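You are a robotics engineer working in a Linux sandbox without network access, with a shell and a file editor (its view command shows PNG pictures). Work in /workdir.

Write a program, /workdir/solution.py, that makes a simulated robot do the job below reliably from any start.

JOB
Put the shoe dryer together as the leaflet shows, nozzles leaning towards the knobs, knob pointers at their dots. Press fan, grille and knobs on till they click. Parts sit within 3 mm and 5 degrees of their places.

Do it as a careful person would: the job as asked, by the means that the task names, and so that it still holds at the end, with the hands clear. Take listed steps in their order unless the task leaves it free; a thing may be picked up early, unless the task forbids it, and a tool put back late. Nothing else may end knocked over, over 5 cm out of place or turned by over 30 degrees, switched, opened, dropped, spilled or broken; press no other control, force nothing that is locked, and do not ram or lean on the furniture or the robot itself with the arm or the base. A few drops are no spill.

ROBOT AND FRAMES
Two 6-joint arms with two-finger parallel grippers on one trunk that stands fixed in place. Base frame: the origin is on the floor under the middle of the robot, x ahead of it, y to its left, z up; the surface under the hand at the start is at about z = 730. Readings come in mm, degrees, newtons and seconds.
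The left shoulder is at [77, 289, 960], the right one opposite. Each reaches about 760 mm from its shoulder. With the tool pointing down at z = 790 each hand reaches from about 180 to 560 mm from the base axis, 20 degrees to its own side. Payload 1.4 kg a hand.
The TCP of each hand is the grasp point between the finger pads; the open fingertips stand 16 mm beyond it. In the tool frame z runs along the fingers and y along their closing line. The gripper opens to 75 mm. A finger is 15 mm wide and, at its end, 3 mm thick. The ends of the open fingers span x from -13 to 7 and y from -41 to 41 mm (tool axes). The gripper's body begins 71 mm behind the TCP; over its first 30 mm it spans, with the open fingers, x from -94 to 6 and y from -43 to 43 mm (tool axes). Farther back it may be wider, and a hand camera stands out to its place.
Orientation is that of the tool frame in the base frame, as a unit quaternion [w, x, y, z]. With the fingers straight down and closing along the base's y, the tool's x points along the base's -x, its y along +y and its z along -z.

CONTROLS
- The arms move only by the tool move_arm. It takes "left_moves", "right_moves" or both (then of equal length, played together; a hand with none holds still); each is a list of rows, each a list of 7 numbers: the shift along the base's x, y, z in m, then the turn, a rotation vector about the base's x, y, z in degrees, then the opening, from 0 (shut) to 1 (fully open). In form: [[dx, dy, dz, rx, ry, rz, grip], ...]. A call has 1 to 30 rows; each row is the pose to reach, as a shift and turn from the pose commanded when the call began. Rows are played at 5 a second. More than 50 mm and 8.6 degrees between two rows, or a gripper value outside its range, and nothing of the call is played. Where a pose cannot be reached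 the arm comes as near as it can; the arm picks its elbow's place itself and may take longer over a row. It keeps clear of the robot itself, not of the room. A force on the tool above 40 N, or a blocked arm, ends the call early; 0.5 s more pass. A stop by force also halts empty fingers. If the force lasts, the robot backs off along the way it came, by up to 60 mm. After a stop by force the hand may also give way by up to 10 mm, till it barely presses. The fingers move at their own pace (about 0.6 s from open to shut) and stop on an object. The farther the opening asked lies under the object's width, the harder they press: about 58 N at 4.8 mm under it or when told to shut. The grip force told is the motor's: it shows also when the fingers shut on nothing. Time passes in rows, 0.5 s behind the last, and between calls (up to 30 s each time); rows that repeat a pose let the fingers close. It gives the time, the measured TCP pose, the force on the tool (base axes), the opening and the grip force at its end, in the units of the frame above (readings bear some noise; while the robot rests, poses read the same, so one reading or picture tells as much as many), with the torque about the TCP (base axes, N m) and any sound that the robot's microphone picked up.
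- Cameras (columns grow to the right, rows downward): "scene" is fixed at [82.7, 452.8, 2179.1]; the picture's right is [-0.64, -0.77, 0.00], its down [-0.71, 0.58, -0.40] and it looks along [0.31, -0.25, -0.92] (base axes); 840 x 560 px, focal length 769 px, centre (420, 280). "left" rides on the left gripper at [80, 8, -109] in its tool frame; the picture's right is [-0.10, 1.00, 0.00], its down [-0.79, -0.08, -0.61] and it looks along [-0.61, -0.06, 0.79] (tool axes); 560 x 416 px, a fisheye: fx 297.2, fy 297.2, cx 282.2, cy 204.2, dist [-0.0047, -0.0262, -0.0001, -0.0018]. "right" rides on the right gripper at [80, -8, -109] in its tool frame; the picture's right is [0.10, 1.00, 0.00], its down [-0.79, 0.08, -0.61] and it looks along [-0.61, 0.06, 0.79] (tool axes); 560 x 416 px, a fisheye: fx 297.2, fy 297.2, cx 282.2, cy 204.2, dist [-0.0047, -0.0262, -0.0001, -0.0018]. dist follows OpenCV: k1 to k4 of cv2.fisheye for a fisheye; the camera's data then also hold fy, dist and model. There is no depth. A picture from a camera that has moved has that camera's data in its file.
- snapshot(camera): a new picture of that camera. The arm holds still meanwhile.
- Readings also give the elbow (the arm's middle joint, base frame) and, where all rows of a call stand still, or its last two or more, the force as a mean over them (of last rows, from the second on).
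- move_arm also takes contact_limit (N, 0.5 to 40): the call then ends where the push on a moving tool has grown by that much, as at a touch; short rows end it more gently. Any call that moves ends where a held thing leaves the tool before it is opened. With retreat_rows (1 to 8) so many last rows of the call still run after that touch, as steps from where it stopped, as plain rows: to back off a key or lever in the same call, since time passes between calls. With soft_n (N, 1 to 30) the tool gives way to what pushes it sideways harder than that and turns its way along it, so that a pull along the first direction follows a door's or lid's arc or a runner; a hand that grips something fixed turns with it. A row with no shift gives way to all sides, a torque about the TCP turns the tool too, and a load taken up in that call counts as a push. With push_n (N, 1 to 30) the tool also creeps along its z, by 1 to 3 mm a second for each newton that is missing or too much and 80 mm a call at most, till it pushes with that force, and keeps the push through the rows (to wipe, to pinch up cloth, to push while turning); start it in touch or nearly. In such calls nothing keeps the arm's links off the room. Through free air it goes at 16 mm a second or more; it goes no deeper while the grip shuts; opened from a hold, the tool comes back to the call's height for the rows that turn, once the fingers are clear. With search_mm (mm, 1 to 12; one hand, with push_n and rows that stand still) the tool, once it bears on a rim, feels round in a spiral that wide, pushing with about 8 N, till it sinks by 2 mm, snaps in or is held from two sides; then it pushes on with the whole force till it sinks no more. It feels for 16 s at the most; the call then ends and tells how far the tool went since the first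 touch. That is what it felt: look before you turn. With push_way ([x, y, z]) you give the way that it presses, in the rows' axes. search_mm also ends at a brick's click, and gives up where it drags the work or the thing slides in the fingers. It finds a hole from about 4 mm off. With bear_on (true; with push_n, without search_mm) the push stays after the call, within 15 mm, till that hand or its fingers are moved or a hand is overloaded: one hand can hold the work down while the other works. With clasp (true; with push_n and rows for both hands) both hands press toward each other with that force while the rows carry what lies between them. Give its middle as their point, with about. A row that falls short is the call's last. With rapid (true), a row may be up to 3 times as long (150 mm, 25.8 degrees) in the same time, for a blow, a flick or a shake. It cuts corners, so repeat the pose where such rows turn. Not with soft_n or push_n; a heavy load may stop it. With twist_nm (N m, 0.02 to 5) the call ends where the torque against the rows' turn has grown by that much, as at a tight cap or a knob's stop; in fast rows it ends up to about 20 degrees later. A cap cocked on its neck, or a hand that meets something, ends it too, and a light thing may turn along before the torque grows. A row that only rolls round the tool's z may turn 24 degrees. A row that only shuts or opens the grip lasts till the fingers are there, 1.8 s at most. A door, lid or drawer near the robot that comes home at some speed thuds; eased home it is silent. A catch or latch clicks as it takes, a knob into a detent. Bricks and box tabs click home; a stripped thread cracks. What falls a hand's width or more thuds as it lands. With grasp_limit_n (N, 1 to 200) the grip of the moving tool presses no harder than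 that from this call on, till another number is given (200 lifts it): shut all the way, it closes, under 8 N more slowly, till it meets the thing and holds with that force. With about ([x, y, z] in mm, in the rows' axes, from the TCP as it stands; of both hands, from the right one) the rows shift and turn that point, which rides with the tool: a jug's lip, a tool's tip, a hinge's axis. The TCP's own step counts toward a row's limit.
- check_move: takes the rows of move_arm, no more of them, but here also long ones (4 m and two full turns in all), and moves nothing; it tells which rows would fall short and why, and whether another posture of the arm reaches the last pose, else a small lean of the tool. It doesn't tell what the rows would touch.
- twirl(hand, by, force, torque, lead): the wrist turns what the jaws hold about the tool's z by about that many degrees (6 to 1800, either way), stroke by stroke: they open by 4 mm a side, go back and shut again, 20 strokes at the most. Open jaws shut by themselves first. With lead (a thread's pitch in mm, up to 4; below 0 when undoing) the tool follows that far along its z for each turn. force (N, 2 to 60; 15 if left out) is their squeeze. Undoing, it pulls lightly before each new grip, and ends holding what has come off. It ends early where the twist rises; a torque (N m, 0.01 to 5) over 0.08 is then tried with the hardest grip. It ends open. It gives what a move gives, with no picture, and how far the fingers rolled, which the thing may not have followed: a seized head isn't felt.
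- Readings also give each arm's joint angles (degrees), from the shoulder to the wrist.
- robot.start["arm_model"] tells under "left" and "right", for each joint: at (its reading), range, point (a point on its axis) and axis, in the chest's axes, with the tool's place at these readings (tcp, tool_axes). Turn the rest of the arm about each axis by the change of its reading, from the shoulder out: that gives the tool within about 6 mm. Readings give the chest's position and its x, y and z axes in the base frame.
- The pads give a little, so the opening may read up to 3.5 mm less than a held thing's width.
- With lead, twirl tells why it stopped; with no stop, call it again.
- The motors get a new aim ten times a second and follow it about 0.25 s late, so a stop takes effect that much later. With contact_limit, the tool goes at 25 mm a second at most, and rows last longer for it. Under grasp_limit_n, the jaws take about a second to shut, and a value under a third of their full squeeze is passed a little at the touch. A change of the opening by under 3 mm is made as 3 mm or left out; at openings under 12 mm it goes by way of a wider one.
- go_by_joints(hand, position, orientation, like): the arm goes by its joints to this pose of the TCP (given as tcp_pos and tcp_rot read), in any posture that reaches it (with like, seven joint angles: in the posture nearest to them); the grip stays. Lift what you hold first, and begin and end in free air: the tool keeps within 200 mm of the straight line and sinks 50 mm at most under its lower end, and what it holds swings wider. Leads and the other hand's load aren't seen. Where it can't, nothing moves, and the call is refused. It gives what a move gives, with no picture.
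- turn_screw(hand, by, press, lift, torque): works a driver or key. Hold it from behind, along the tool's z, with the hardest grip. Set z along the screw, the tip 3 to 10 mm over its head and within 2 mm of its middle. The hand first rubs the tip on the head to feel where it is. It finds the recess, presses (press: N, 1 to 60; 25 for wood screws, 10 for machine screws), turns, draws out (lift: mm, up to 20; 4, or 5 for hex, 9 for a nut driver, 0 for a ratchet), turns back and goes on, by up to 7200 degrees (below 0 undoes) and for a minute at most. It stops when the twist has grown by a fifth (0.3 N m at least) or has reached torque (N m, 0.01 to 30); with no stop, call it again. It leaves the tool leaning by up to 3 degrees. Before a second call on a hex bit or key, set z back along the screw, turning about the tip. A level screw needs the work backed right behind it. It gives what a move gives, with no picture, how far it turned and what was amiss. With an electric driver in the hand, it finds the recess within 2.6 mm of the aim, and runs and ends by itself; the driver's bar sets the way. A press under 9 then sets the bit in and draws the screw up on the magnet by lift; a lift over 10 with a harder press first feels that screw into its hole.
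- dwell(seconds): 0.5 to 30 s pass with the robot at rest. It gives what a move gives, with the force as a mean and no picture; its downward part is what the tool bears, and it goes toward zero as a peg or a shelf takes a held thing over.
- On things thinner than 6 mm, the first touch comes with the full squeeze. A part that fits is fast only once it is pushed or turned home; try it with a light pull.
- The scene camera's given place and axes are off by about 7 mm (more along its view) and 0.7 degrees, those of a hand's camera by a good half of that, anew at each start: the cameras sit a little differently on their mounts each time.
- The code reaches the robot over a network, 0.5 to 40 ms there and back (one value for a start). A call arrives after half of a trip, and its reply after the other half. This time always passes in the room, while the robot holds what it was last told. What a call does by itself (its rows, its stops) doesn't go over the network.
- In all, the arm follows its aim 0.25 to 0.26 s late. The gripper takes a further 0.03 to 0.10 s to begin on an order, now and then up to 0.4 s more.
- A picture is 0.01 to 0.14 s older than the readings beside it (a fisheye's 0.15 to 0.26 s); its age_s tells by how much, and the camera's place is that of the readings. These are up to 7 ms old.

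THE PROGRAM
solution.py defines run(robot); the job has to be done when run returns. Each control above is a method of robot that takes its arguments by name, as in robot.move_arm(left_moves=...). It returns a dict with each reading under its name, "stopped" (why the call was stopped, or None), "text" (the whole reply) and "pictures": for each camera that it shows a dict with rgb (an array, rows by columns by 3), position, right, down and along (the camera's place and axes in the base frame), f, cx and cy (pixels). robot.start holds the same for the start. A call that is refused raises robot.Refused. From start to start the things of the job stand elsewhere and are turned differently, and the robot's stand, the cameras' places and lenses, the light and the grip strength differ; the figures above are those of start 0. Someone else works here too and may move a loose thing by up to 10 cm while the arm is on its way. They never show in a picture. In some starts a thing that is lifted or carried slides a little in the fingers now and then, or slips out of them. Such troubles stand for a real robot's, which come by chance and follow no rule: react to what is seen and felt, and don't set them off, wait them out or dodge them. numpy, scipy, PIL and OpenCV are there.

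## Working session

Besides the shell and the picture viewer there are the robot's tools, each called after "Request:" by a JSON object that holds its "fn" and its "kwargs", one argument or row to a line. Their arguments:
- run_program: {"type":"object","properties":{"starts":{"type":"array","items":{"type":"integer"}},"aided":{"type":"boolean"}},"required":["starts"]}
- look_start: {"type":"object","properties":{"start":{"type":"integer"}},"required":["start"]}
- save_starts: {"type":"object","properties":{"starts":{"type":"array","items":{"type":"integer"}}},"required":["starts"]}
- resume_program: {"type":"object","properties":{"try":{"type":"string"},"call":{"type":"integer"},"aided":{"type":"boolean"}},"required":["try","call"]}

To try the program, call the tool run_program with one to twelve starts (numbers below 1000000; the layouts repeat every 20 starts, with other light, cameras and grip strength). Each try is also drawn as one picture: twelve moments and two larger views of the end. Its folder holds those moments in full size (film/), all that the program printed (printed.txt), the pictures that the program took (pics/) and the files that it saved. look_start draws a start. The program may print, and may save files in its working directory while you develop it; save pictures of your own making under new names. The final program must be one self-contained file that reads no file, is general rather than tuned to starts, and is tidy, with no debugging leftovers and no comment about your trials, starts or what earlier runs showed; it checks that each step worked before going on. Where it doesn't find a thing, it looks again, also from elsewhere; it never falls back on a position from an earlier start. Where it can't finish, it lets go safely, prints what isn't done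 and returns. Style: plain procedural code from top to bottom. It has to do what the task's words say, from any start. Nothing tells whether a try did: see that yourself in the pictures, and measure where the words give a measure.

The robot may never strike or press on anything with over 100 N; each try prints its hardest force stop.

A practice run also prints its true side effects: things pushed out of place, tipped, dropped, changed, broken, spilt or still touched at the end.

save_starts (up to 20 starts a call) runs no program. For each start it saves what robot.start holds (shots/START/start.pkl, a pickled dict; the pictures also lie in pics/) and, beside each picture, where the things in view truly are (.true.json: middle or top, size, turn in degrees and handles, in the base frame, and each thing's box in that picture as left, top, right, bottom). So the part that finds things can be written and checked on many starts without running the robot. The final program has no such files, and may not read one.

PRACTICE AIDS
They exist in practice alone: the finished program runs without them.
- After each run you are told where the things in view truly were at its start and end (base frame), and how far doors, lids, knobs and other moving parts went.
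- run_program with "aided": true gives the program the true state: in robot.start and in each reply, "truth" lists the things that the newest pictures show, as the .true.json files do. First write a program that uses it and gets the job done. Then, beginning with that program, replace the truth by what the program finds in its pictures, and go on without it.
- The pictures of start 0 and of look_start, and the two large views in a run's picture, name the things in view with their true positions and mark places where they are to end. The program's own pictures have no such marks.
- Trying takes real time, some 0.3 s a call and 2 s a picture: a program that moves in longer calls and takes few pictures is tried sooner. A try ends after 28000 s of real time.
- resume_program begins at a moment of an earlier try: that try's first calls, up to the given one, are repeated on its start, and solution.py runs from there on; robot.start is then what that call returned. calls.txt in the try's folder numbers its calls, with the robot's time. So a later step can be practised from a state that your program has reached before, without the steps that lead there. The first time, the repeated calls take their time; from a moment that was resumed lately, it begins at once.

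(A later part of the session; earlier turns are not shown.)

```bash
cd /workdir; cat src/m05_shapes.py src/m06_travel.py
```

```text
# ---------------------------------------------------------------- the parts' shapes

GROUND_HUE, WHITE, UNSURE, GREY, TEAL, GREEN, YELLOW, ORANGE, RED, BLUE = range(10)
SPIGOT = 18
SPIGOT_SECTIONS = [(9.3, 13.2, 2, 0), (10.8, 14.7, 3, 3.2), (10.8, 14.7, 3, SPIGOT)]
# Sections of the nozzle: x and z of the middle, lean, half sizes, corner radius.
NOZZLE_SECTIONS = [(0, 18, 0, 13.7, 17.5, 4.4), (0, 32, 8, 13.7, 17.5, 5.5), (-1.9, 45.4, 19, 13, 18.1, 6),
                   (-8.3, 58.3, 31, 10.3, 20.1, 6.5), (-19.8, 70.3, 42, 7.5, 20.9, 6),
                   (-33, 79.7, 49, 4.6, 18, 4), (-42, 84.3, 55, 1.2, 9, 1)]


def ring(half_x, half_y, corner, z, count=16):
    angles = (np.arange(count) + 0.5) * 2 * np.pi / count
    out = np.stack([np.cos(angles), np.sin(angles)], 1)
    flat = np.sign(out) * [half_x - corner, half_y - corner] + out * corner / np.cos(np.pi / count)
    return np.column_stack([flat, np.full(count, z)])


def along_edges(starts, ends, *normals):
    """Rows of (point, tangent, normals...) every few mm along the edges."""
    rows = []
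    for start, end, *sides in zip(starts, ends, *normals):
        count = int(norm(end - start) / 3.5) + 1
        rows += [np.concatenate([start + (end - start) * (k + 0.5) / count, unit(end - start), *sides])
                 for k in range(count)]
    return np.array(rows)


def convex_edges(rings):
    """Rows of (point, tangent, the two faces' normals) on the outward edges of a skin over the rings."""
    rings = np.array(rings)
    rings = np.concatenate([0 * rings[:1] + rings[0].mean(0), rings, 0 * rings[:1] + rings[-1].mean(0)])
    ahead = np.roll(rings, -1, 1)
    faces = unit(np.cross(ahead[1:] - rings[:-1], rings[1:] - ahead[:-1]))
    edges = [(rings[1:-2], rings[2:-1], np.roll(faces, 1, 1)[1:-1], faces[1:-1]),
             (ahead[1:-1], rings[1:-1], faces[:-1], faces[1:])]
    rows = np.vstack([along_edges(*(column.reshape(-1, 3) for column in edge)) for edge in edges])
    return rows[np.sum(np.cross(rows[:, 6:9], rows[:, 9:]) * rows[:, 3:6], 1) > 0.01]


def box_creases(half_x, half_y, corner, bottom, top):
    """Rows of (point, tangent, lighter face's normal, darker face's normal) on a prism's edges, both ways."""
    middle, half = np.array([0, 0, (bottom + top) / 2]), np.array([half_x, half_y, (top - bottom) / 2])
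    normals = np.vstack([np.eye(3), -np.eye(3)])
    light, dark = np.transpose([(a, b) for a in normals for b in normals if a @ b == 0], (1, 0, 2))
    way = np.cross(dark, light)
    centres = middle + (light + dark) * (half - 0.3 * corner * np.abs(way[:, Z:]))
    return along_edges(centres - way * (half - corner), centres + way * (half - corner), light, dark)


def skin(rings):
    """Points about 2 mm apart on the faces between the rings."""
    points = []
    for low, high in zip(rings, rings[1:]):
        for line in np.linspace(low, high, int(norm(high - low, axis=1).max() / 2) + 2):
            loop = np.vstack([line, line[:1]])
            run = np.concatenate([[0], np.cumsum(norm(np.diff(loop, axis=0), axis=1))])
            points += zip(*(np.interp(np.arange(0, run[-1], 2), run, column) for column in loop.T))
    return np.array(points)


def new_shape(hue, rings, solids, marks=np.zeros((0, 12))):
    """Edges, solids and sample points of a part. marks: edges within the outline, as from box_creases."""
    edges = convex_edges(rings)
    outward = unit(edges[:, 6:9] + edges[:, 9:])
    picks = [0]
    while len(picks) < 56:
        picks.append(int(norm(edges[:, None, :3] - edges[picks, :3], axis=2).min(1).argmax()))
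    points = edges[picks, :3]
    return {'hue': hue, 'edges': edges, 'solids': solids, 'middle': points.mean(0), 'marks': marks, 'skin': skin(rings),
            'inside': points - 2.5 * outward[picks], 'outside': points + 9 * outward[picks],
            'spheres': np.column_stack([points - 2 * outward[picks], np.full(len(picks), 2.0)])}


def duct_shape(length):
    sections = SPIGOT_SECTIONS + [(13.9, 17.9, 4.4, SPIGOT), (13.9, 17.9, 4.4, length)]
    solids = [solid(0, 0, 10.8, 14.7, 0, SPIGOT, 3), solid(0, 0, 13.9, 17.9, SPIGOT, length, 4.4)]
    mouth, up = ring(11.15, 15.15, 3, length), np.tile([0, 0, 1], (16, 1))
    body, spigot = box_creases(13.9, 17.9, 4.4, SPIGOT, length), box_creases(10.3, 14.2, 3, 0, SPIGOT)
    creases = np.vstack([body, spigot[spigot[:, Z] == 0]])
    marks = np.vstack([along_edges(mouth, np.roll(mouth, -1, 0), up, up), creases[creases[:, 8] == 0]])
    return new_shape(GREY, [ring(*section) for section in sections], solids, marks)


def nozzle_shape():
    rings = [ring(*section) for section in SPIGOT_SECTIONS]
    rings += [carry(shift(x, 0, z) @ rot(Y, -lean), ring(*size, 0)) for x, z, lean, *size in NOZZLE_SECTIONS]
    solids = [solid(0, 0, 10.8, 14.7, 0, SPIGOT, 3)]
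    for low, high in zip(np.array(NOZZLE_SECTIONS), np.array(NOZZLE_SECTIONS)[1:]):
        (dx, dz), (x, z, _, half_x, half_y, corner) = (high - low)[:2], (low + high) / 2
        piece = solid(0, 0, half_x, half_y, -np.hypot(dx, dz) / 2, np.hypot(dx, dz) / 2, corner)
        solids += moved(shift(x, 0, z) @ rot(Y, np.degrees(np.arctan2(dx, dz))), [piece])
    return new_shape(TEAL, rings, solids)


def round_shape(hue, outline):
    """A turned part from its outline of (radius, z), two entries for each step."""
    steps = zip(outline[::2], outline[1::2])
    solids = [solid(0, 0, (r0 + r1) / 2, (r0 + r1) / 2, z0, z1, (r0 + r1) / 2) for (r0, z0), (r1, z1) in steps]
    return new_shape(hue, [ring(r, r, r, z, 32) for r, z in outline], solids)


KNOB_OUTLINE = [(13.3, 0), (11.15, 17.6)]
SHAPES = {
    'fan wheel': round_shape(ORANGE, [(30.3, 0), (30.3, 14), (7.75, 14), (7.75, 25)]),
    'dust filter': round_shape(YELLOW, [(38.1, 0), (38.1, 3.2), (7.6, 3.2), (7.6, 13.7)]),
    'grille': round_shape(GREY, [(38.2, 0), (38.2, 5.8), (42.9, 5.8), (42.9, 12.5), (10, 12.5), (10, 27)]),
    'cartridge': new_shape(GREEN, [ring(18, 6, 2.4, z) for z in (0, 44)], [solid(0, 0, 18, 6, 0, 44, 2.4)]),
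    'heat knob': round_shape(RED, KNOB_OUTLINE),
    'timer knob': round_shape(BLUE, KNOB_OUTLINE),
    'long duct': duct_shape(103),
    'short duct': duct_shape(78),
    'nozzle': nozzle_shape(),
}
for name, shape in SHAPES.items():
    shape['shades'] = {'long duct': (0.42, 9), 'short duct': (0, 0.42), 'grille': (0, 0.5)}.get(name, (0, 9))
    shape['period'] = 360 if name.endswith(('knob', 'nozzle')) else 180 if name.endswith(('duct', 'cartridge')) else 1
COUNTS = {'cartridge': 2, 'long duct': 4, 'short duct': 2, 'nozzle': 4}


# ---------------------------------------------------------------- keeping clear and getting about

HAND_SPHERES = np.array([[x, y, -70, 16] for x in (-81, -56, -31, -7) for y in (-31, -10, 10, 31)]
                        + [[-44, 0, -105, 34], [-44, 0, -135, 36], [-44, 0, -168, 55], [81, 0, -121, 29]]
                        + [[x, 0, -122, 19] for x in (0, 25, 50)], float)
LIFTS = (0, 8, 18, 32)
AIM = unit(np.array([-0.3, 0, 0.95]))


def gripper_spheres(opening):
    """Rows of (x, y, z, radius) that cover the gripper in its tool frame."""
    rows = []
    for z in (14.5, 9, 3, -4, -12, -21, -32, -45, -58):
        front, back, inner, outer = (np.interp(-z, -FINGER_Z, sizes)
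                                     for sizes in (FINGER_FRONT, FINGER_BACK, FINGER_INNER, FINGER_OUTER))
        radius = (outer - inner) / 2
        for x in np.linspace(back + radius, front - radius, int((front - back) / (5 + radius)) + 2):
            rows += [[x, side * (opening / 2 + inner + radius), z, radius] for side in (1, -1)]
    return np.vstack([rows, HAND_SPHERES])


def sphere_clearance(poses, spheres, solids, enough=40):
    """Least room between the spheres, carried by each pose, and the solids."""
    middle = (spheres[:, :3].max(0) + spheres[:, :3].min(0)) / 2
    span = np.max(norm(spheres[:, :3] - middle, axis=1) + spheres[:, 3])
    centres, hubs = carry(poses, spheres[:, :3]), carry(poses, [middle])[:, 0]
    room = np.full(len(poses), float(enough))
    for body in solids:
        near = np.flatnonzero(distance_to(body, hubs) - span < np.maximum(room, 0) - 1e9 * (room < -8))
        if len(near):
            room[near] = np.minimum(room[near], np.min(distance_to(body, centres[near]) - spheres[:, 3], 1))
    return room


def arm_clearance(arm, joints, spheres, solids, enough=40):
    """Least room of the gripper's spheres and the forearm, for each set of joint readings."""
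    elbow, wrist, _, tool = (arm['root'] @ link for link in links(arm['side'], joints + arm['offsets']))
    forearm = np.array([[0, 0, -back, 50] for back in (0, 50, 100, 150)], float)
    return np.min([sphere_clearance(tool, spheres, solids, enough), sphere_clearance(wrist, forearm, solids, enough),
                   sphere_clearance(inv(elbow) @ tool, spheres, [solid(0, 0, 46, 46, -330, 0, 46)], enough)], 0)


def robot_shelf(arm):
    columns = [solid(COLUMN[X], side * COLUMN[Y], 60, 60, 860, 1010, 60) for side in (1, -1)]
    return moved(arm['stand'], [solid(0, 0, 178, 448, 783, 870)] + columns)


def parking(arm):
    return np.array([55.0 * arm['side'], -5, 105, 65, 0, 0])


def loose_solids(world, without=()):
    """Solids of the leaflet and of the parts whose places are known."""
    solids = list(world['leaflet'])
    for part in world['parts']:
        if not any(part is other for other in without):
            solids += moved(part['pose'], SHAPES[part['kind']]['solids'])
    return solids


def parked_solids(arm):
    _, wrist, _, tool = (arm['root'] @ link for link in links(arm['side'], parking(arm) + arm['offsets']))
    return moved(wrist, [solid(0, 0, 55, 55, -300, 50)]) + moved(tool, [solid(8, 0, 108, 55, -220, 20)])


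def obstacles(world, arm, without=()):
    others = [body for other in world['arms'] if other is not arm for body in parked_solids(other)]
    return GROUND + FIXTURES + robot_shelf(arm) + others + world['unseen'] + loose_solids(world, without)


def load_spheres(arm):
    """The gripper's spheres as it is now, with those of the part it holds."""
    spheres = gripper_spheres(arm['width'])
    if arm['held'] is None:
        return spheres
    load = SHAPES[arm['held']['kind']]['spheres']
    return np.vstack([spheres, np.column_stack([carry(arm['in hand'], load[:, :3]), load[:, 3]])])


def travel(world, arm, goal, margin=14):
    """Take the arm to the goal joint readings along a free way. True if it got there."""
    solids, spheres, start = obstacles(world, arm, [arm['held']]), load_spheres(arm), arm['joints']
    ends = tool_pose(arm, np.array([start, goal]))[:, :3, 3]
    at_ends = arm_clearance(arm, np.array([start, goal]), spheres, solids)
    known = {}

    def is_free(a, b):
        key = a.tobytes() + b.tobytes()
        if key not in known:
            path = np.linspace(a, b, int(np.abs(b - a) @ [1, 1, 0.8, 0.5, 0.4, 0.3] / 1.2) + 2)
            away = norm(tool_pose(arm, path)[:, None, :3, 3] - ends, axis=2)
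            needed = np.minimum(margin, np.min(at_ends - 1.5 + 0.12 * away, 1))
            known[key] = np.all(arm_clearance(arm, path, spheres, solids) > needed)
        return known[key]

    raised = [[end - [0, lift, 0, 0, 0, 0] for lift in LIFTS] for end in (start, goal)]
    routes = sorted(([start, a, b, goal] for a in raised[0] for b in raised[1]), key=lambda r: -r[1][1] - r[2][1])
    for wide in np.repeat([8, 16, 30], 40):
        a, b = (np.clip(end + world['random'].normal([0, -wide, 0, 0, 0, 0], wide), JOINT_LOW + 3, JOINT_HIGH - 3)
                for end in (start, goal))
        routes.append([start, a, b, goal])
    for route in routes:
        if is_free(*route[:2]) and is_free(*route[2:]) and is_free(*route[1:3]):
            return follow(world, arm, route[1:], pace=1.0 if arm['held'] is None else 0.8)
    return False


def park(world, arm):
    """Get an arm out of the way, beside its shoulder."""
    return np.abs(arm['joints'] - parking(arm)).max() < 3 or travel(world, arm, parking(arm))


def use_arm(world, arm):
    for other in world['arms']:
        if other is not arm:
            park(world, other)


def viewpoints(world, arm, targets, distances, count):
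    """Random free postures from which the arm's camera is aimed at one of the targets."""
    random = world['random']
    aimed = rot(Y, np.degrees(np.arctan2(-AIM[X], AIM[Z]))) @ shift(*-arm['mount'][:3, 3])
    poses = (shift(*targets[random.integers(len(targets), size=count)].T) @ rot(Z, random.uniform(0, 360, count))
             @ rot(Y, 180 - 58 * np.sqrt(random.random(count))) @ rot(Z, random.uniform(0, 360, count))
             @ shift(z=-random.uniform(*distances, count)) @ aimed)
    joints = joints_for(arm, poses[joint_room(arm, poses) > 8])
    joints = joints[(np.abs(joints[:, 0] - 10 * arm['side']) < 65) & (np.abs(joints[:, 4]) < 60)]
    return joints[arm_clearance(arm, joints, load_spheres(arm), obstacles(world, arm)) > 20]


def choose_views(world, arms, points, distances, count, earlier=(), without=()):
    """Postures (arm, joints) that together show the points from near and from many sides."""
    choices = [(arm, joints) for arm in arms for joints in viewpoints(world, arm, points, distances, 2500)[:250]]
    if not choices:
        return []
    screens = FIXTURES + robot_shelf(arms[0]) + loose_solids(world, without)
    cameras = np.array([tool_pose(arm, joints) @ arm['mount'] for arm, joints in choices] + list(earlier))
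    local = carry(inv(cameras), points)
    across, down = (np.degrees(np.arctan2(local[..., k], np.hypot(local[..., 1 - k], local[..., Z]))) for k in (X, Y))
    seen = (local[..., Z] > 0) & (np.hypot(across, 1.2 * down) < 47) & (down > -35) & (down < 0.6 * np.abs(across) - 9)
    for k, camera in enumerate(cameras):
        seen[k, seen[k]] = ~hidden(camera[:3, 3], points[seen[k]], screens)
    rays = cameras[:, None, :3, 3] - points
    worth = seen * np.minimum(distances[0] / norm(rays, axis=2), 1) * np.minimum(unit(rays)[..., Z] / 0.7, 1)
    novelty, need = np.full(seen.shape, 45.0), np.ones(len(points))
    picked = list(range(len(choices), len(cameras)))
    for turn in range(len(earlier) + count):
        if turn == len(picked):
            gain = (worth * novelty * need).sum(1)[:len(choices)]
            effort = [np.abs(joints - arm['joints']).max() for arm, joints in choices]
            picked.append(int(np.argmax(gain / (1 + np.array(effort) / 900))))
        k = picked[turn]
        novelty = np.where(seen[k], np.minimum(novelty, angle_between(rays, rays[k])), novelty)
        need *= 1 - 0.5 * worth[k]
    return [choices[k] for k in dict.fromkeys(picked[len(earlier):])]


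def in_short_order(choices):
    """The postures arm by arm, each followed by its nearest."""
    ordered, waiting = [], list(choices)
    while waiting:
        arm, joints = ordered[-1] if ordered else (waiting[0][0], waiting[0][0]['joints'])
        costs = [np.abs(j - joints).max() if a is arm else 999 + np.abs(j - a['joints']).max() for a, j in waiting]
        ordered.append(waiting.pop(int(np.argmin(costs))))
    return ordered


def look(world, arm):
    view = take_view(world, arm)
    if arm['held'] is not None:
        arm['held']['pose'] = tool_pose(arm, arm['joints']) @ arm['in hand']
    view['anchored'] = anchor(arm, view, (4, 2.5, 1.5), robot_shelf(arm) + loose_solids(world))
    view['arm'] = arm
    arm['drift'] = view['pose'] @ inv(tool_pose(arm, view['joints']) @ arm['mount'])
    if 'tint' in arm:
        label_hues(view, arm['tint'], world['leaflet'])
    return view


def look_from(world, choices):
    views = []
    for arm, joints in in_short_order(choices):
        use_arm(world, arm)
        if travel(world, arm, joints):
            views.append(look(world, arm))
    return views


def find_kit(world, arm):
    """Calibrate an arm against the base from a ring of postures above it. True if the base was found."""
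    use_arm(world, arm)
    for x, y in ((0, 0), (0, 130), (0, -130), (110, 0), (-110, 0)):
        pose = shift(x - 70, y, 175) @ rot(Y, -15) @ DOWN
        if joint_room(arm, pose) > 5 and follow(world, arm, [joints_for(arm, pose)]):
            view = take_view(world, arm)
            view['pose'], quality = find_base(view)
            if quality > 0.45 and anchor(arm, view, (8, 5, 3, 2, 1.5), []):
                break
    else:
        return False
    points = np.array([[x, y, 0.0] for x in (-60, 0, 60) for y in (-100, 0, 100)])
    for _, joints in in_short_order(choose_views(world, [arm], points, (230, 300), 6, [view['pose']])):
        if travel(world, arm, joints, margin=30):
            view = take_view(world, arm)
            pose, quality = find_base(view)
            view['pose'] = pose if quality > 0.45 else view['pose']
            anchor(arm, view, (8, 5, 3, 2, 1.5), [])
    return len(arm['sightings']) >= 4
```

```bash
cd /workdir; cat src/m07_seeing.py
```

```text
# ---------------------------------------------------------------- finding the parts

WOOD_TINT = np.array([1.19, 1, 0.74])
HUE_SECTORS = {TEAL: (160, 207, 0.36), GREEN: (213, 264, 0.45), YELLOW: (271, 287, 0.32), ORANGE: (300, 329, 0.58),
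               RED: (330, 380, 0.35), BLUE: (95, 155, 0.22)}
MAT = solid(166, -172, 44, 203, TABLE, TABLE + 1)
LEAFLET_WIDTH, LEAFLET_HEIGHT, LEAFLET_LEAN = 420, 297, 27.5
CELL = 4.0
SURE_ENOUGH, BEYOND_DOUBT = 0.45, 0.72
WHOLE_TABLE = np.array([[-310, -590, TABLE - 3], [350, 610, 70]])


def corners_of(body):
    signs = np.array([[x, y, z] for x in (-1, 0, 1) for y in (-1, -0.5, 0, 0.5, 1) for z in (-1, 1)])
    return carry(body[0], signs * body[1])


def covered_by(view, solids):
    """Which pixels show one of the solids."""
    image = np.zeros(view['open'].shape, np.uint8)
    for body in solids:
        fill_hull(image, project(view, corners_of(body)))
    return image > 0


def board_colours(view):
    points = np.array([[x, y, BOARD] for x in range(-190, 121, 15) for y in range(-380, 381, 15)])
    pixels = project(view, points[~hidden(view['pose'][:3, 3], points, FIXTURES, 3)])
    colours = sample(view['rgb'], pixels)
    return colours[(sample(view['open'], pixels) > 0.99) & (colours.max(1) < 240)]


def label_hues(view, tint, papers):
    """Give each pixel its hue class. On the base, the mat and the papers only dark grey counts as grey."""
    rgb = cv2.GaussianBlur(view['rgb'], (0, 0), 0.7) * (WOOD_TINT / tint).astype(np.float32) + 6
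    redness, blueness = np.log(rgb[..., 0] / rgb[..., 1]), np.log(rgb[..., 2] / rgb[..., 1])
    strength, angle = np.hypot(redness, blueness), (np.degrees(np.arctan2(blueness, redness)) - 60) % 360 + 60
    warmth = 0.5 * redness - 0.85 * blueness
    neutral = (redness > -0.085) & (warmth < 0.17) & (strength < 0.25)
    ground = ~neutral & (strength < 0.45) & (view['open'] > 0)
    light = rgb[..., 1] / np.median(rgb[..., 1][ground] if ground.sum() > 500 else rgb[..., 1])
    hues = np.full(light.shape, GROUND_HUE, np.uint8)
    hues[covered_by(view, FIXTURES[1:]) | ((light < 0.45) & (redness < 0)) | (view['rgb'][..., 0] > 245)] = UNSURE
    tinged = np.interp(light, [0.25, 0.35, 0.5, 0.7, 1], [0.47, 0.39, 0.27, 0.21, 0.17])
    hues[neutral | ((warmth < tinged) & (strength < tinged + 0.05) & (redness > -0.085))] = GREY
    hues[neutral & (light > 1.5)] = WHITE
    for surface, share in [([BASE], 0.35), ([MAT], 0.65), (papers, 0.7)]:
        area = covered_by(view, surface) & (hues == GREY)
        lit = covered_by(view, surface) & neutral & (view['open'] > 0)
        if lit.any():
            hues[area & (light > share * np.percentile(light[lit], 70))] = UNSURE
    for hue, (first, last, least) in HUE_SECTORS.items():
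        hues[(angle > first) & (angle < last) & (strength > least)] = hue
    rims = cv2.morphologyEx((hues == YELLOW).astype(np.uint8), cv2.MORPH_CLOSE, np.ones((5, 5), np.uint8))
    for outline in cv2.findContours(rims, cv2.RETR_EXTERNAL, cv2.CHAIN_APPROX_SIMPLE)[0]:
        cv2.fillConvexPoly(rims, cv2.convexHull(outline), 1)
    hues[(rims > 0) & (hues <= GREY)] = YELLOW
    view['hues'], view['light'], view['pale'] = hues, light, (neutral & (light > 0.9)).astype(np.float32)


def hues_at(view, points, screens):
    """The hue class that the view shows for each point, -1 where it doesn't show the point."""
    height, width = view['open'].shape
    column, row = np.clip(np.rint(project(view, points)), 0, [width - 1, height - 1]).astype(int).T
    hues = np.where(view['open'][row, column] > 0, view['hues'][row, column].astype(np.int8), -1)
    shown = np.flatnonzero(hues >= 0)
    hues[shown[hidden(view['pose'][:3, 3], points[shown], screens)]] = -1
    return hues


def count_votes(views, points, screens):
    """How many views show each hue class at each point."""
    votes = np.zeros((BLUE + 2, len(points)), np.uint8)
    for view in views:
        votes[hues_at(view, points, screens), np.arange(len(points))] += 1
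    return votes[:-1]


def support(votes, hue):
    """From -1 to 1: how well the votes agree that there is a thing of this hue."""
    votes = votes.astype(np.float32)
    against = votes[GROUND_HUE] + votes[WHITE] + 0.15 * (votes[UNSURE:].sum(0) - votes[hue])
    return (votes[hue] - against) / (votes[hue] + against + 1)


def climb(score, poses, spreads, random, tries=120):
    """The best pose found by shaking the best of the given ones by ever smaller (6-number) spreads."""
    for wobble in spreads:
        best = poses[np.argsort(-score(poses))[:6]]
        poses = best[random.integers(len(best), size=tries)]
        steps = random.normal(0, 1, (tries, 6)) * wobble
        poses[:, :3, :3] = Rotation.from_rotvec(steps[:, 3:], degrees=True).as_matrix() @ poses[:, :3, :3]
        poses[:, :3, 3] += steps[:, :3]
        poses = np.concatenate([best, poses])
    scores = score(poses)
    return poses[scores.argmax()], scores.max()


def find_leaflet(views, random):
    """Solids of the leaflet's card and its strut; none if no view shows it."""
    lean, half = rot(Y, LEAFLET_LEAN), LEAFLET_WIDTH / 2
    border = [(y, z, 0, out) for y in np.linspace(-half + 20, half - 20, 9) for z, out in ((0, -1), (LEAFLET_HEIGHT, 1))]
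    border += [(side * half, z, side, 0) for side in (-1, 1) for z in np.linspace(15, LEAFLET_HEIGHT - 15, 8)]
    border = np.array(border)
    points = [carry(lean, np.column_stack([0 * border[:, 0], border[:, :2] + way * border[:, 2:]]))
              for way in (-5, -40, 5, 25)]
    points, signs = np.vstack(points), np.repeat([1, 1, -1, -1], len(border))

    def score(poses):
        total = np.zeros(len(poses))
        for view in views:
            pixels = project(view, carry(poses, points))
            total += ((sample(view['pale'], pixels) - 0.5) * sample(view['open'], pixels)) @ signs
        return total

    x, y, yaw = np.mgrid[130:341:30, -450:481:30, -24:25:8].reshape(3, -1)
    pose, merit = climb(score, shift(x, y, TABLE) @ rot(Z, yaw), np.outer([12, 8, 5, 3, 2, 1], [1, 1, 0, 0, 0, 0.3]), random)
    card = moved(pose @ lean, [solid(2, 0, 3, half + 1, 0, LEAFLET_HEIGHT)])
    strut = moved(pose @ shift(x=181) @ rot(Y, -20), [solid(0, 0, 4, half - 5, 0, 215)])
    return card + strut if merit > 40 else []


def edge_evidence(view, shape, pose, reach, screens):
    """Find the shape's outline in a view: its points, their pixel offsets and slopes, and which were found."""
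    eye = carry(inv(pose), view['pose'][:3, 3])
    edges, marks = shape['edges'], shape['marks']
    facing = [np.sum((eye - edges[:, :3]) * edges[:, k:k + 3], 1) for k in (6, 9)]
    outline = facing[0] * facing[1] < 0
    edges = edges[outline, :6] * np.where(facing[1][outline, None] > 0, [1, 1, 1, -1, -1, -1], 1)
    edges = edges[~hidden(eye, edges[:, :3], shape['solids'], -0.7)]
    if shape['hue'] == GREY:
        edges = edges[carry(pose, edges[:, :3])[:, Z] > TABLE + 6]
    rays, light, dark = unit(eye - marks[:, :3]), marks[:, 6:9], marks[:, 9:]
    shaded = ((light - dark) @ pose[Z, :3] > 0.6) | np.all(light == dark, 1)
    marks = marks[shaded & (np.sum(rays * light, 1) > 0.3) & (np.sum(rays * dark, 1) > 0.3), :6]
    is_mark = np.repeat([False, True], [len(edges), len(marks)])
    points = carry(pose, np.vstack([edges, marks])[:, :3])
    pixels, normals, slopes = edge_geometry(view, points, np.vstack([edges, marks])[:, 3:] @ pose[:3, :3].T)
    shown = (sample(view['open'], pixels) > 0.99) & ~hidden(view['pose'][:3, 3], points, screens, 0.5)
    points, pixels, normals, slopes, is_mark = (a[shown] for a in (points, pixels, normals, slopes, is_mark))
    offsets = np.arange(-reach - 2.25, reach + 2.3, 0.5)
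    line = pixels[:, None] + offsets[:, None] * normals[:, None]
    colours = sample(view['rgb'], line)
    column, row = np.moveaxis(np.clip(np.rint(line), 0, np.array(view['open'].shape[::-1]) - 1).astype(int), -1, 0)
    hues = view['hues'][row, column]
    own = uniform_filter1d((hues == shape['hue']) + 0.4 * (hues == UNSURE), 3, axis=1)
    step, middle = colours[:, 5:-2] - colours[:, 2:-5], (offsets[7:] + offsets[:-7]) / 2
    level = colours[:, 5:-2].mean(2) + colours[:, 2:-5].mean(2) + 40
    tinting = norm(step - step.mean(2, keepdims=True), axis=2)
    contrast = np.where(is_mark[:, None], np.maximum(step.sum(2), 0) / 2, np.hypot(norm(step, axis=2), 2 * tinting))
    border = np.where(is_mark[:, None], 0.7 * own[:, :-7], own[:, :-7] * (1.25 - own[:, 7:]) + 0.05)
    found, merit = best_peak(contrast, middle, border * np.exp(-0.5 * (middle / reach) ** 2) / level)
    telling = np.where(is_mark, 1, 1 - 0.6 * own[:, -4:].mean(1))
    return points, found, slopes, merit > 0.03, np.maximum(telling, merit > 0.03)


def fit_shape(views, shape, pose, reaches, screens, prior=None):
    """Move the pose till the shape's outline lies on the pictures' edges; also gives information and fit."""
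    pivot = shift(*shape['middle'])
    start = pose = pose @ pivot
    prior = spread(10, 15) if prior is None else prior
    for reach in reaches:
        evidence = [edge_evidence(view, shape, pose @ inv(pivot), reach, screens) for view in views]
        points, offsets, slopes, found, telling = (np.concatenate(column) for column in zip(*evidence))
        rows = motion_rows(points[found], slopes[found], pose[:3, 3])
        step, information = robust_step(rows, offsets[found], 0.25 + reach / 5, prior, gap(pose, start))
        pose = nudge(pose, step)
    fit = np.sum(np.exp(-0.5 * ((offsets[found] - rows @ step) / 0.6) ** 2)) / (telling.sum() + 20)
    return pose @ inv(pivot), information, fit


def look_alikes(kind):
    """Moves that take a part into poses that look much the same."""
    middle = shift(*SHAPES[kind]['middle'])
    flips = [np.eye(4), rot(Y, 180)]
    if kind.endswith('duct'):
        flips += [rot(Z, 90), rot(Z, 90) @ rot(Y, 180)]
    elif kind == 'cartridge':
        flips = [np.eye(4), rot(Y, 90)]
    elif kind.endswith('knob'):
        flips += [rot(Z, yaw) @ rot(Y, 90) for yaw in (0, 90, 180, 270)]
    elif kind == 'nozzle':
        flips = [np.eye(4), rot(Y, -28) @ rot(X, 180) @ rot(Y, 28)]
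    return [middle @ flip @ inv(middle) for flip in flips]


def showing(views, point):
    """The views that have the point in sight, nearest first."""
    near = sorted(views, key=lambda view: norm(view['pose'][:3, 3] - point))
    spots = point + 20 * np.vstack([np.eye(3), -np.eye(3)])
    return [view for view in near if np.sum(hues_at(view, spots, [BASE]) >= 0) > 2]


def solids_near(solids, point, radius):
    return [body for body in solids if distance_to(body, point) < radius]


def wrong_shade(views, shape, pose):
    """How far the part's brightness lies outside of what its kind has; lying, a duct catches more light."""
    points = carry(pose, shape['inside'])
    lights = np.concatenate([sample(view['light'], project(view, points))[hues_at(view, points, []) == shape['hue']]
                             for view in views])
    light = np.median(lights) / (1 + 0.5 * norm(pose[:2, Z])) if len(lights) else 1
    return min(abs(np.log(light / np.clip(light, *shape['shades']))), 0.6)


def match(views, kind, pose, screens, reaches=(5, 4, 3, 2, 1.5), prior=None):
    """Refine a guessed pose; gives a finding, with a quality from its outline and its hues."""
    shape = SHAPES[kind]
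    screens = around(solids_near(screens, pose[:3, 3], 260), pose[:3, 3])
    pose, information, fit = fit_shape(views, shape, pose, reaches, screens, prior)
    points = carry(pose, np.vstack([shape['inside'], shape['outside']]))
    inside, outside = support(count_votes(views, points, screens), shape['hue']).reshape(2, -1)
    quality = fit + 0.5 * inside.mean() - 0.5 * np.maximum(outside, 0).mean()
    return {'kind': kind, 'pose': pose, 'information': information, 'fit': fit, 'quality': quality}


def judge(views, kind, pose, screens, reaches=(5, 4, 3, 2, 1.5)):
    """As match, with the quality lessened if the part has the wrong shade, floats or sticks in something."""
    finding, shape = match(views, kind, pose, screens, reaches), SHAPES[kind]
    points = carry(finding['pose'], shape['inside'])
    near = GROUND + solids_near(screens, points[0], 180)
    heights = [distance_to(body, points).min() for body in near]
    misplaced = max(-min(heights[:2]), 0) + min(max(min(heights) - 6, 0), 10)
    within = np.any([distance_to(body, points) < 0 for body in near if body[1][Z] != (HOLDER_TOP - BOARD) / 2], 0)
    crowded = np.mean(within & np.all([distance_to(hole, points) > 0 for hole in HOLES], 0))
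    finding['quality'] -= 0.04 * misplaced + 1.5 * max(crowded - 0.25, 0) + wrong_shade(views, shape, finding['pose'])
    return finding


def best_of(findings):
    return max(findings, key=lambda finding: finding['quality'])


def pointer_turn(views, kind, pose):
    """By how much the white pointer on a knob is turned from the pose's x axis; None if no view shows it."""
    angles, along, across = np.arange(-180, 180, 1.0), np.arange(2.0, 9.5), np.arange(-3.5, 3.6, 0.25)
    strip = np.stack(np.broadcast_arrays(along[:, None], across, KNOB_OUTLINE[1][1]), -1).reshape(-1, 3)
    points = carry(pose @ rot(Z, angles), strip).reshape(len(angles), len(along), len(across), 3)
    total, weights = np.zeros(len(angles)), 0
    for view in views:
        eye = carry(inv(pose), view['pose'][:3, 3]) - strip[0]
        if unit(eye)[Z] < 0.3:
            continue
        pixels = project(view, points)
        white = uniform_filter1d(np.log(sample(view['rgb'].min(2), pixels) + 8), 7, axis=2)
        own = sample((view['hues'] == SHAPES[kind]['hue']).astype(np.float32), pixels)
        bar = (white[..., 9:-9] - (white[..., :-18] + white[..., 18:]) / 2) * (own[..., :-18] * own[..., 18:]).mean(1, keepdims=True) ** 0.25
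        shows = np.minimum(bar, 1.3 * np.median(bar, 1, keepdims=True)).mean(1).max(1)
        if shows.max() > 0.15:
            weight = unit(eye)[Z] / norm(eye) ** 3
            total, weights = total + weight * shows, weights + weight
    if not weights:
        return None
    best = angles[total.argmax()]
    peak = np.maximum(total - 0.75 * total.max(), 0) * (np.abs((angles - best + 180) % 360 - 180) < 30)
    return np.degrees(np.angle(peak @ np.exp(1j * np.radians(angles))))


def vents_are_low(views, pose):
    """Whether a cartridge's dark vents lie towards the bottom of this pose; standing, it is taken to be upright."""
    if abs(pose[Z, Z]) > 0.8:
        return pose[Z, Z] > 0
    x, z = np.meshgrid([-15.5, -8, 0, 8, 15.5], np.r_[6:20, 25:39])
    lead = 0
    for view in views:
        eye = carry(inv(pose), view['pose'][:3, 3])
        points = carry(pose, np.stack([x, 0 * x + np.copysign(6, eye[Y]), z], -1))
        if np.mean(hues_at(view, points.reshape(-1, 3), [BASE]) == GREEN) > 0.7:
            darkness = np.log(sample(view['rgb'][..., 1], project(view, points)) + 8) @ [3, -2, -2, -2, 3]
            lead += (darkness[:14].mean() - darkness[14:].mean()) * abs(eye[Y]) / norm(eye) ** 2
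    return lead >= 0


def read_marks(views, part):
    """Turn a part's pose to agree with its pointer or its vents."""
    if part['kind'] == 'cartridge' and not vents_are_low(views, part['pose']):
        part['pose'] = part['pose'] @ shift(z=44) @ rot(Y, 180)
    if part['kind'].endswith('knob'):
        turn = pointer_turn(views, part['kind'], part['pose'])
        part['pose'], part['pointer seen'] = part['pose'] @ rot(Z, turn or 0), turn is not None
    return part


def settled(kind, pose):
    """The pose laid level on its nearest side and put down on the table or the board."""
    middle = pose @ shift(*SHAPES[kind]['middle'])
    axis = middle[:3, np.abs(middle[Z, :3]).argmax()]
    axis = axis * np.sign(axis[Z])
    middle = nudge(middle, np.concatenate([[0, 0, 0], unit(np.cross(axis, UP)) * angle_between(axis, UP)]))
    pose = middle @ shift(*-SHAPES[kind]['middle'])
    points = carry(pose, SHAPES[kind]['edges'][:, :3])
    return shift(z=-min(distance_to(body, points + 100 * UP).min() - 100 for body in GROUND)) @ pose


def best_reading(views, guesses, screens, random):
    """The best finding near the guesses (kind, pose); while it is doubtful, its neighbours are tried too."""
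    findings = [judge(views, kind, pose @ flip, screens) for kind, pose in guesses for flip in look_alikes(kind)]
    for turn in range(24):
        best = best_of(findings)
        if not 0.1 + 0.012 * turn < best['quality'] < 1 - 0.008 * turn:
            break
        kind = random.choice([best['kind']] + [kind for kind, _ in guesses if kind.endswith('duct')])
        middle = best['pose'] @ shift(*SHAPES[best['kind']]['middle'])
        middle = nudge(middle, random.normal(0, [2, 2, 2, 6, 6, 6]))
        if kind.endswith('duct'):
            middle = middle @ shift(z=random.choice([-12, 0, 12])) @ rot(Z, random.normal(0, 25))
        flips = look_alikes(kind)
        pose = middle @ shift(*-SHAPES[kind]['middle']) @ flips[turn % len(flips)]
        findings.append(judge(views, kind, settled(kind, pose) if turn // 4 % 2 == 0 else pose, screens))
    best = best_of(findings)
    return read_marks(views, judge(views, best['kind'], best['pose'], screens, (3, 2, 1.5)))


def search_field(field, corner, kind, seed, random):
    """The pose near the seed at which a part of this kind best fills a grid of support values."""
    shape = SHAPES[kind]
    points = np.vstack([shape['inside'], shape['outside'][::2]]) - shape['middle']
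    weights = np.repeat([1, -0.7], [len(shape['inside']), len(points) - len(shape['inside'])]) / len(shape['inside'])

    def score(poses):
        cells = np.clip(((carry(poses, points) - corner) / CELL + 0.5).astype(int), 0, np.array(field.shape) - 1)
        return field[cells[..., X], cells[..., Y], cells[..., Z]] @ weights

    guesses = []
    for _ in range(3):
        poses = shift(*(seed + random.normal(0, 6, (1500, 3))).T)
        poses[:, :3, :3] = Rotation.random(len(poses), random_state=random).as_matrix()
        poses[:100, :3, :3] = rot(Z, random.uniform(0, 360, 100))[:, :3, :3]
        guesses.append(climb(score, poses, np.outer([8, 6, 5, 4, 3, 2, 1.5, 1], [1, 1, 1, 2, 2, 2]), random, 200))
    pose, merit = max(guesses, key=lambda guess: guess[1])
    return pose @ shift(*-shape['middle']), merit


def find_parts(views, wanted, region, known, random):
    """Findings, best first, of the wanted kinds {kind: count} in a box region, beside the known solids."""
    corner = region[0]
    grid = np.stack(np.meshgrid(*(np.arange(low, high, CELL) for low, high in region.T), indexing='ij'), -1)
    floor = count_votes(views, grid[:, :, 0].reshape(-1, 3), [BASE]).reshape(-1, *grid.shape[:2])
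    table = cv2.erode((floor[GROUND_HUE] > floor[GREY] + floor[WHITE]).astype(np.uint8), None)
    fill_hull(table, np.argwhere(table | (distance_to(GROUND[1], grid[:, :, 0]) < 0))[:, ::-1].copy())
    free = np.repeat(cv2.dilate(table, None, iterations=5)[..., None] > 0, grid.shape[2], 2)

    def clear_out(solids, margin):
        for body in solids:
            extent = (carry(body[0], body[1] * np.array(list(np.ndindex(2, 2, 2))) * 2 - body[1]) - corner) / CELL
            block = tuple(slice(max(int(a) - 2, 0), max(int(b) + 4, 0)) for a, b in zip(extent.min(0), extent.max(0)))
            free[block] &= distance_to(body, grid[block]) > margin

    free &= np.pad(np.ones(np.array(free.shape) - 2, bool), 1)
    clear_out([GROUND[1], BASE] + known, 0)
    votes = count_votes(views, grid[free], [BASE] + [body for body in known if norm(body[1]) > 150])
    counted, findings, screens = free.copy(), [], FIXTURES + known
    for hue in dict.fromkeys(SHAPES[kind]['hue'] for kind in wanted):
        kinds = [kind for kind in wanted if SHAPES[kind]['hue'] == hue]
        field = np.full(free.shape, -1, np.float32)
        field[counted] = support(votes, hue)
        seeds = sum(weight * gaussian_filter(np.maximum(field, 0), width, mode='constant', truncate=2.5)
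                    for weight, width in ((1.25, 1.6), (-1.25, 7)))
        for _ in range(2 * sum(wanted[kind] for kind in kinds) + 10):
            seed = grid[np.unravel_index(np.argmax(seeds * free), seeds.shape)]
            sure = [finding['kind'] for finding in findings if finding['quality'] > BEYOND_DOUBT]
            if np.max(seeds * free) < 0.2 or all(sure.count(kind) >= wanted[kind] for kind in kinds):
                break
            near = showing(views, seed)[:9]
            guesses = [(kind, search_field(np.where(free, field, -0.5), corner, kind, seed, random)[0]) for kind in kinds]
            best = best_reading(near, guesses, screens, random)
            if best['quality'] > SURE_ENOUGH:
                findings.append(best)
                screens = screens + moved(best['pose'], SHAPES[best['kind']]['solids'])
                clear_out(moved(best['pose'], SHAPES[best['kind']]['solids']), 2)
                for body in moved(best['pose'], SHAPES[best['kind']]['solids']):
                    near = np.nonzero(seeds > 0.15)
                    seeds[near] *= distance_to(body, grid[near]) > 12
            near = np.nonzero(seeds > 0.15)
            seeds[near] *= norm(grid[near] - seed, axis=1) > 30
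    return sorted(findings, key=lambda finding: -finding['quality'])
```

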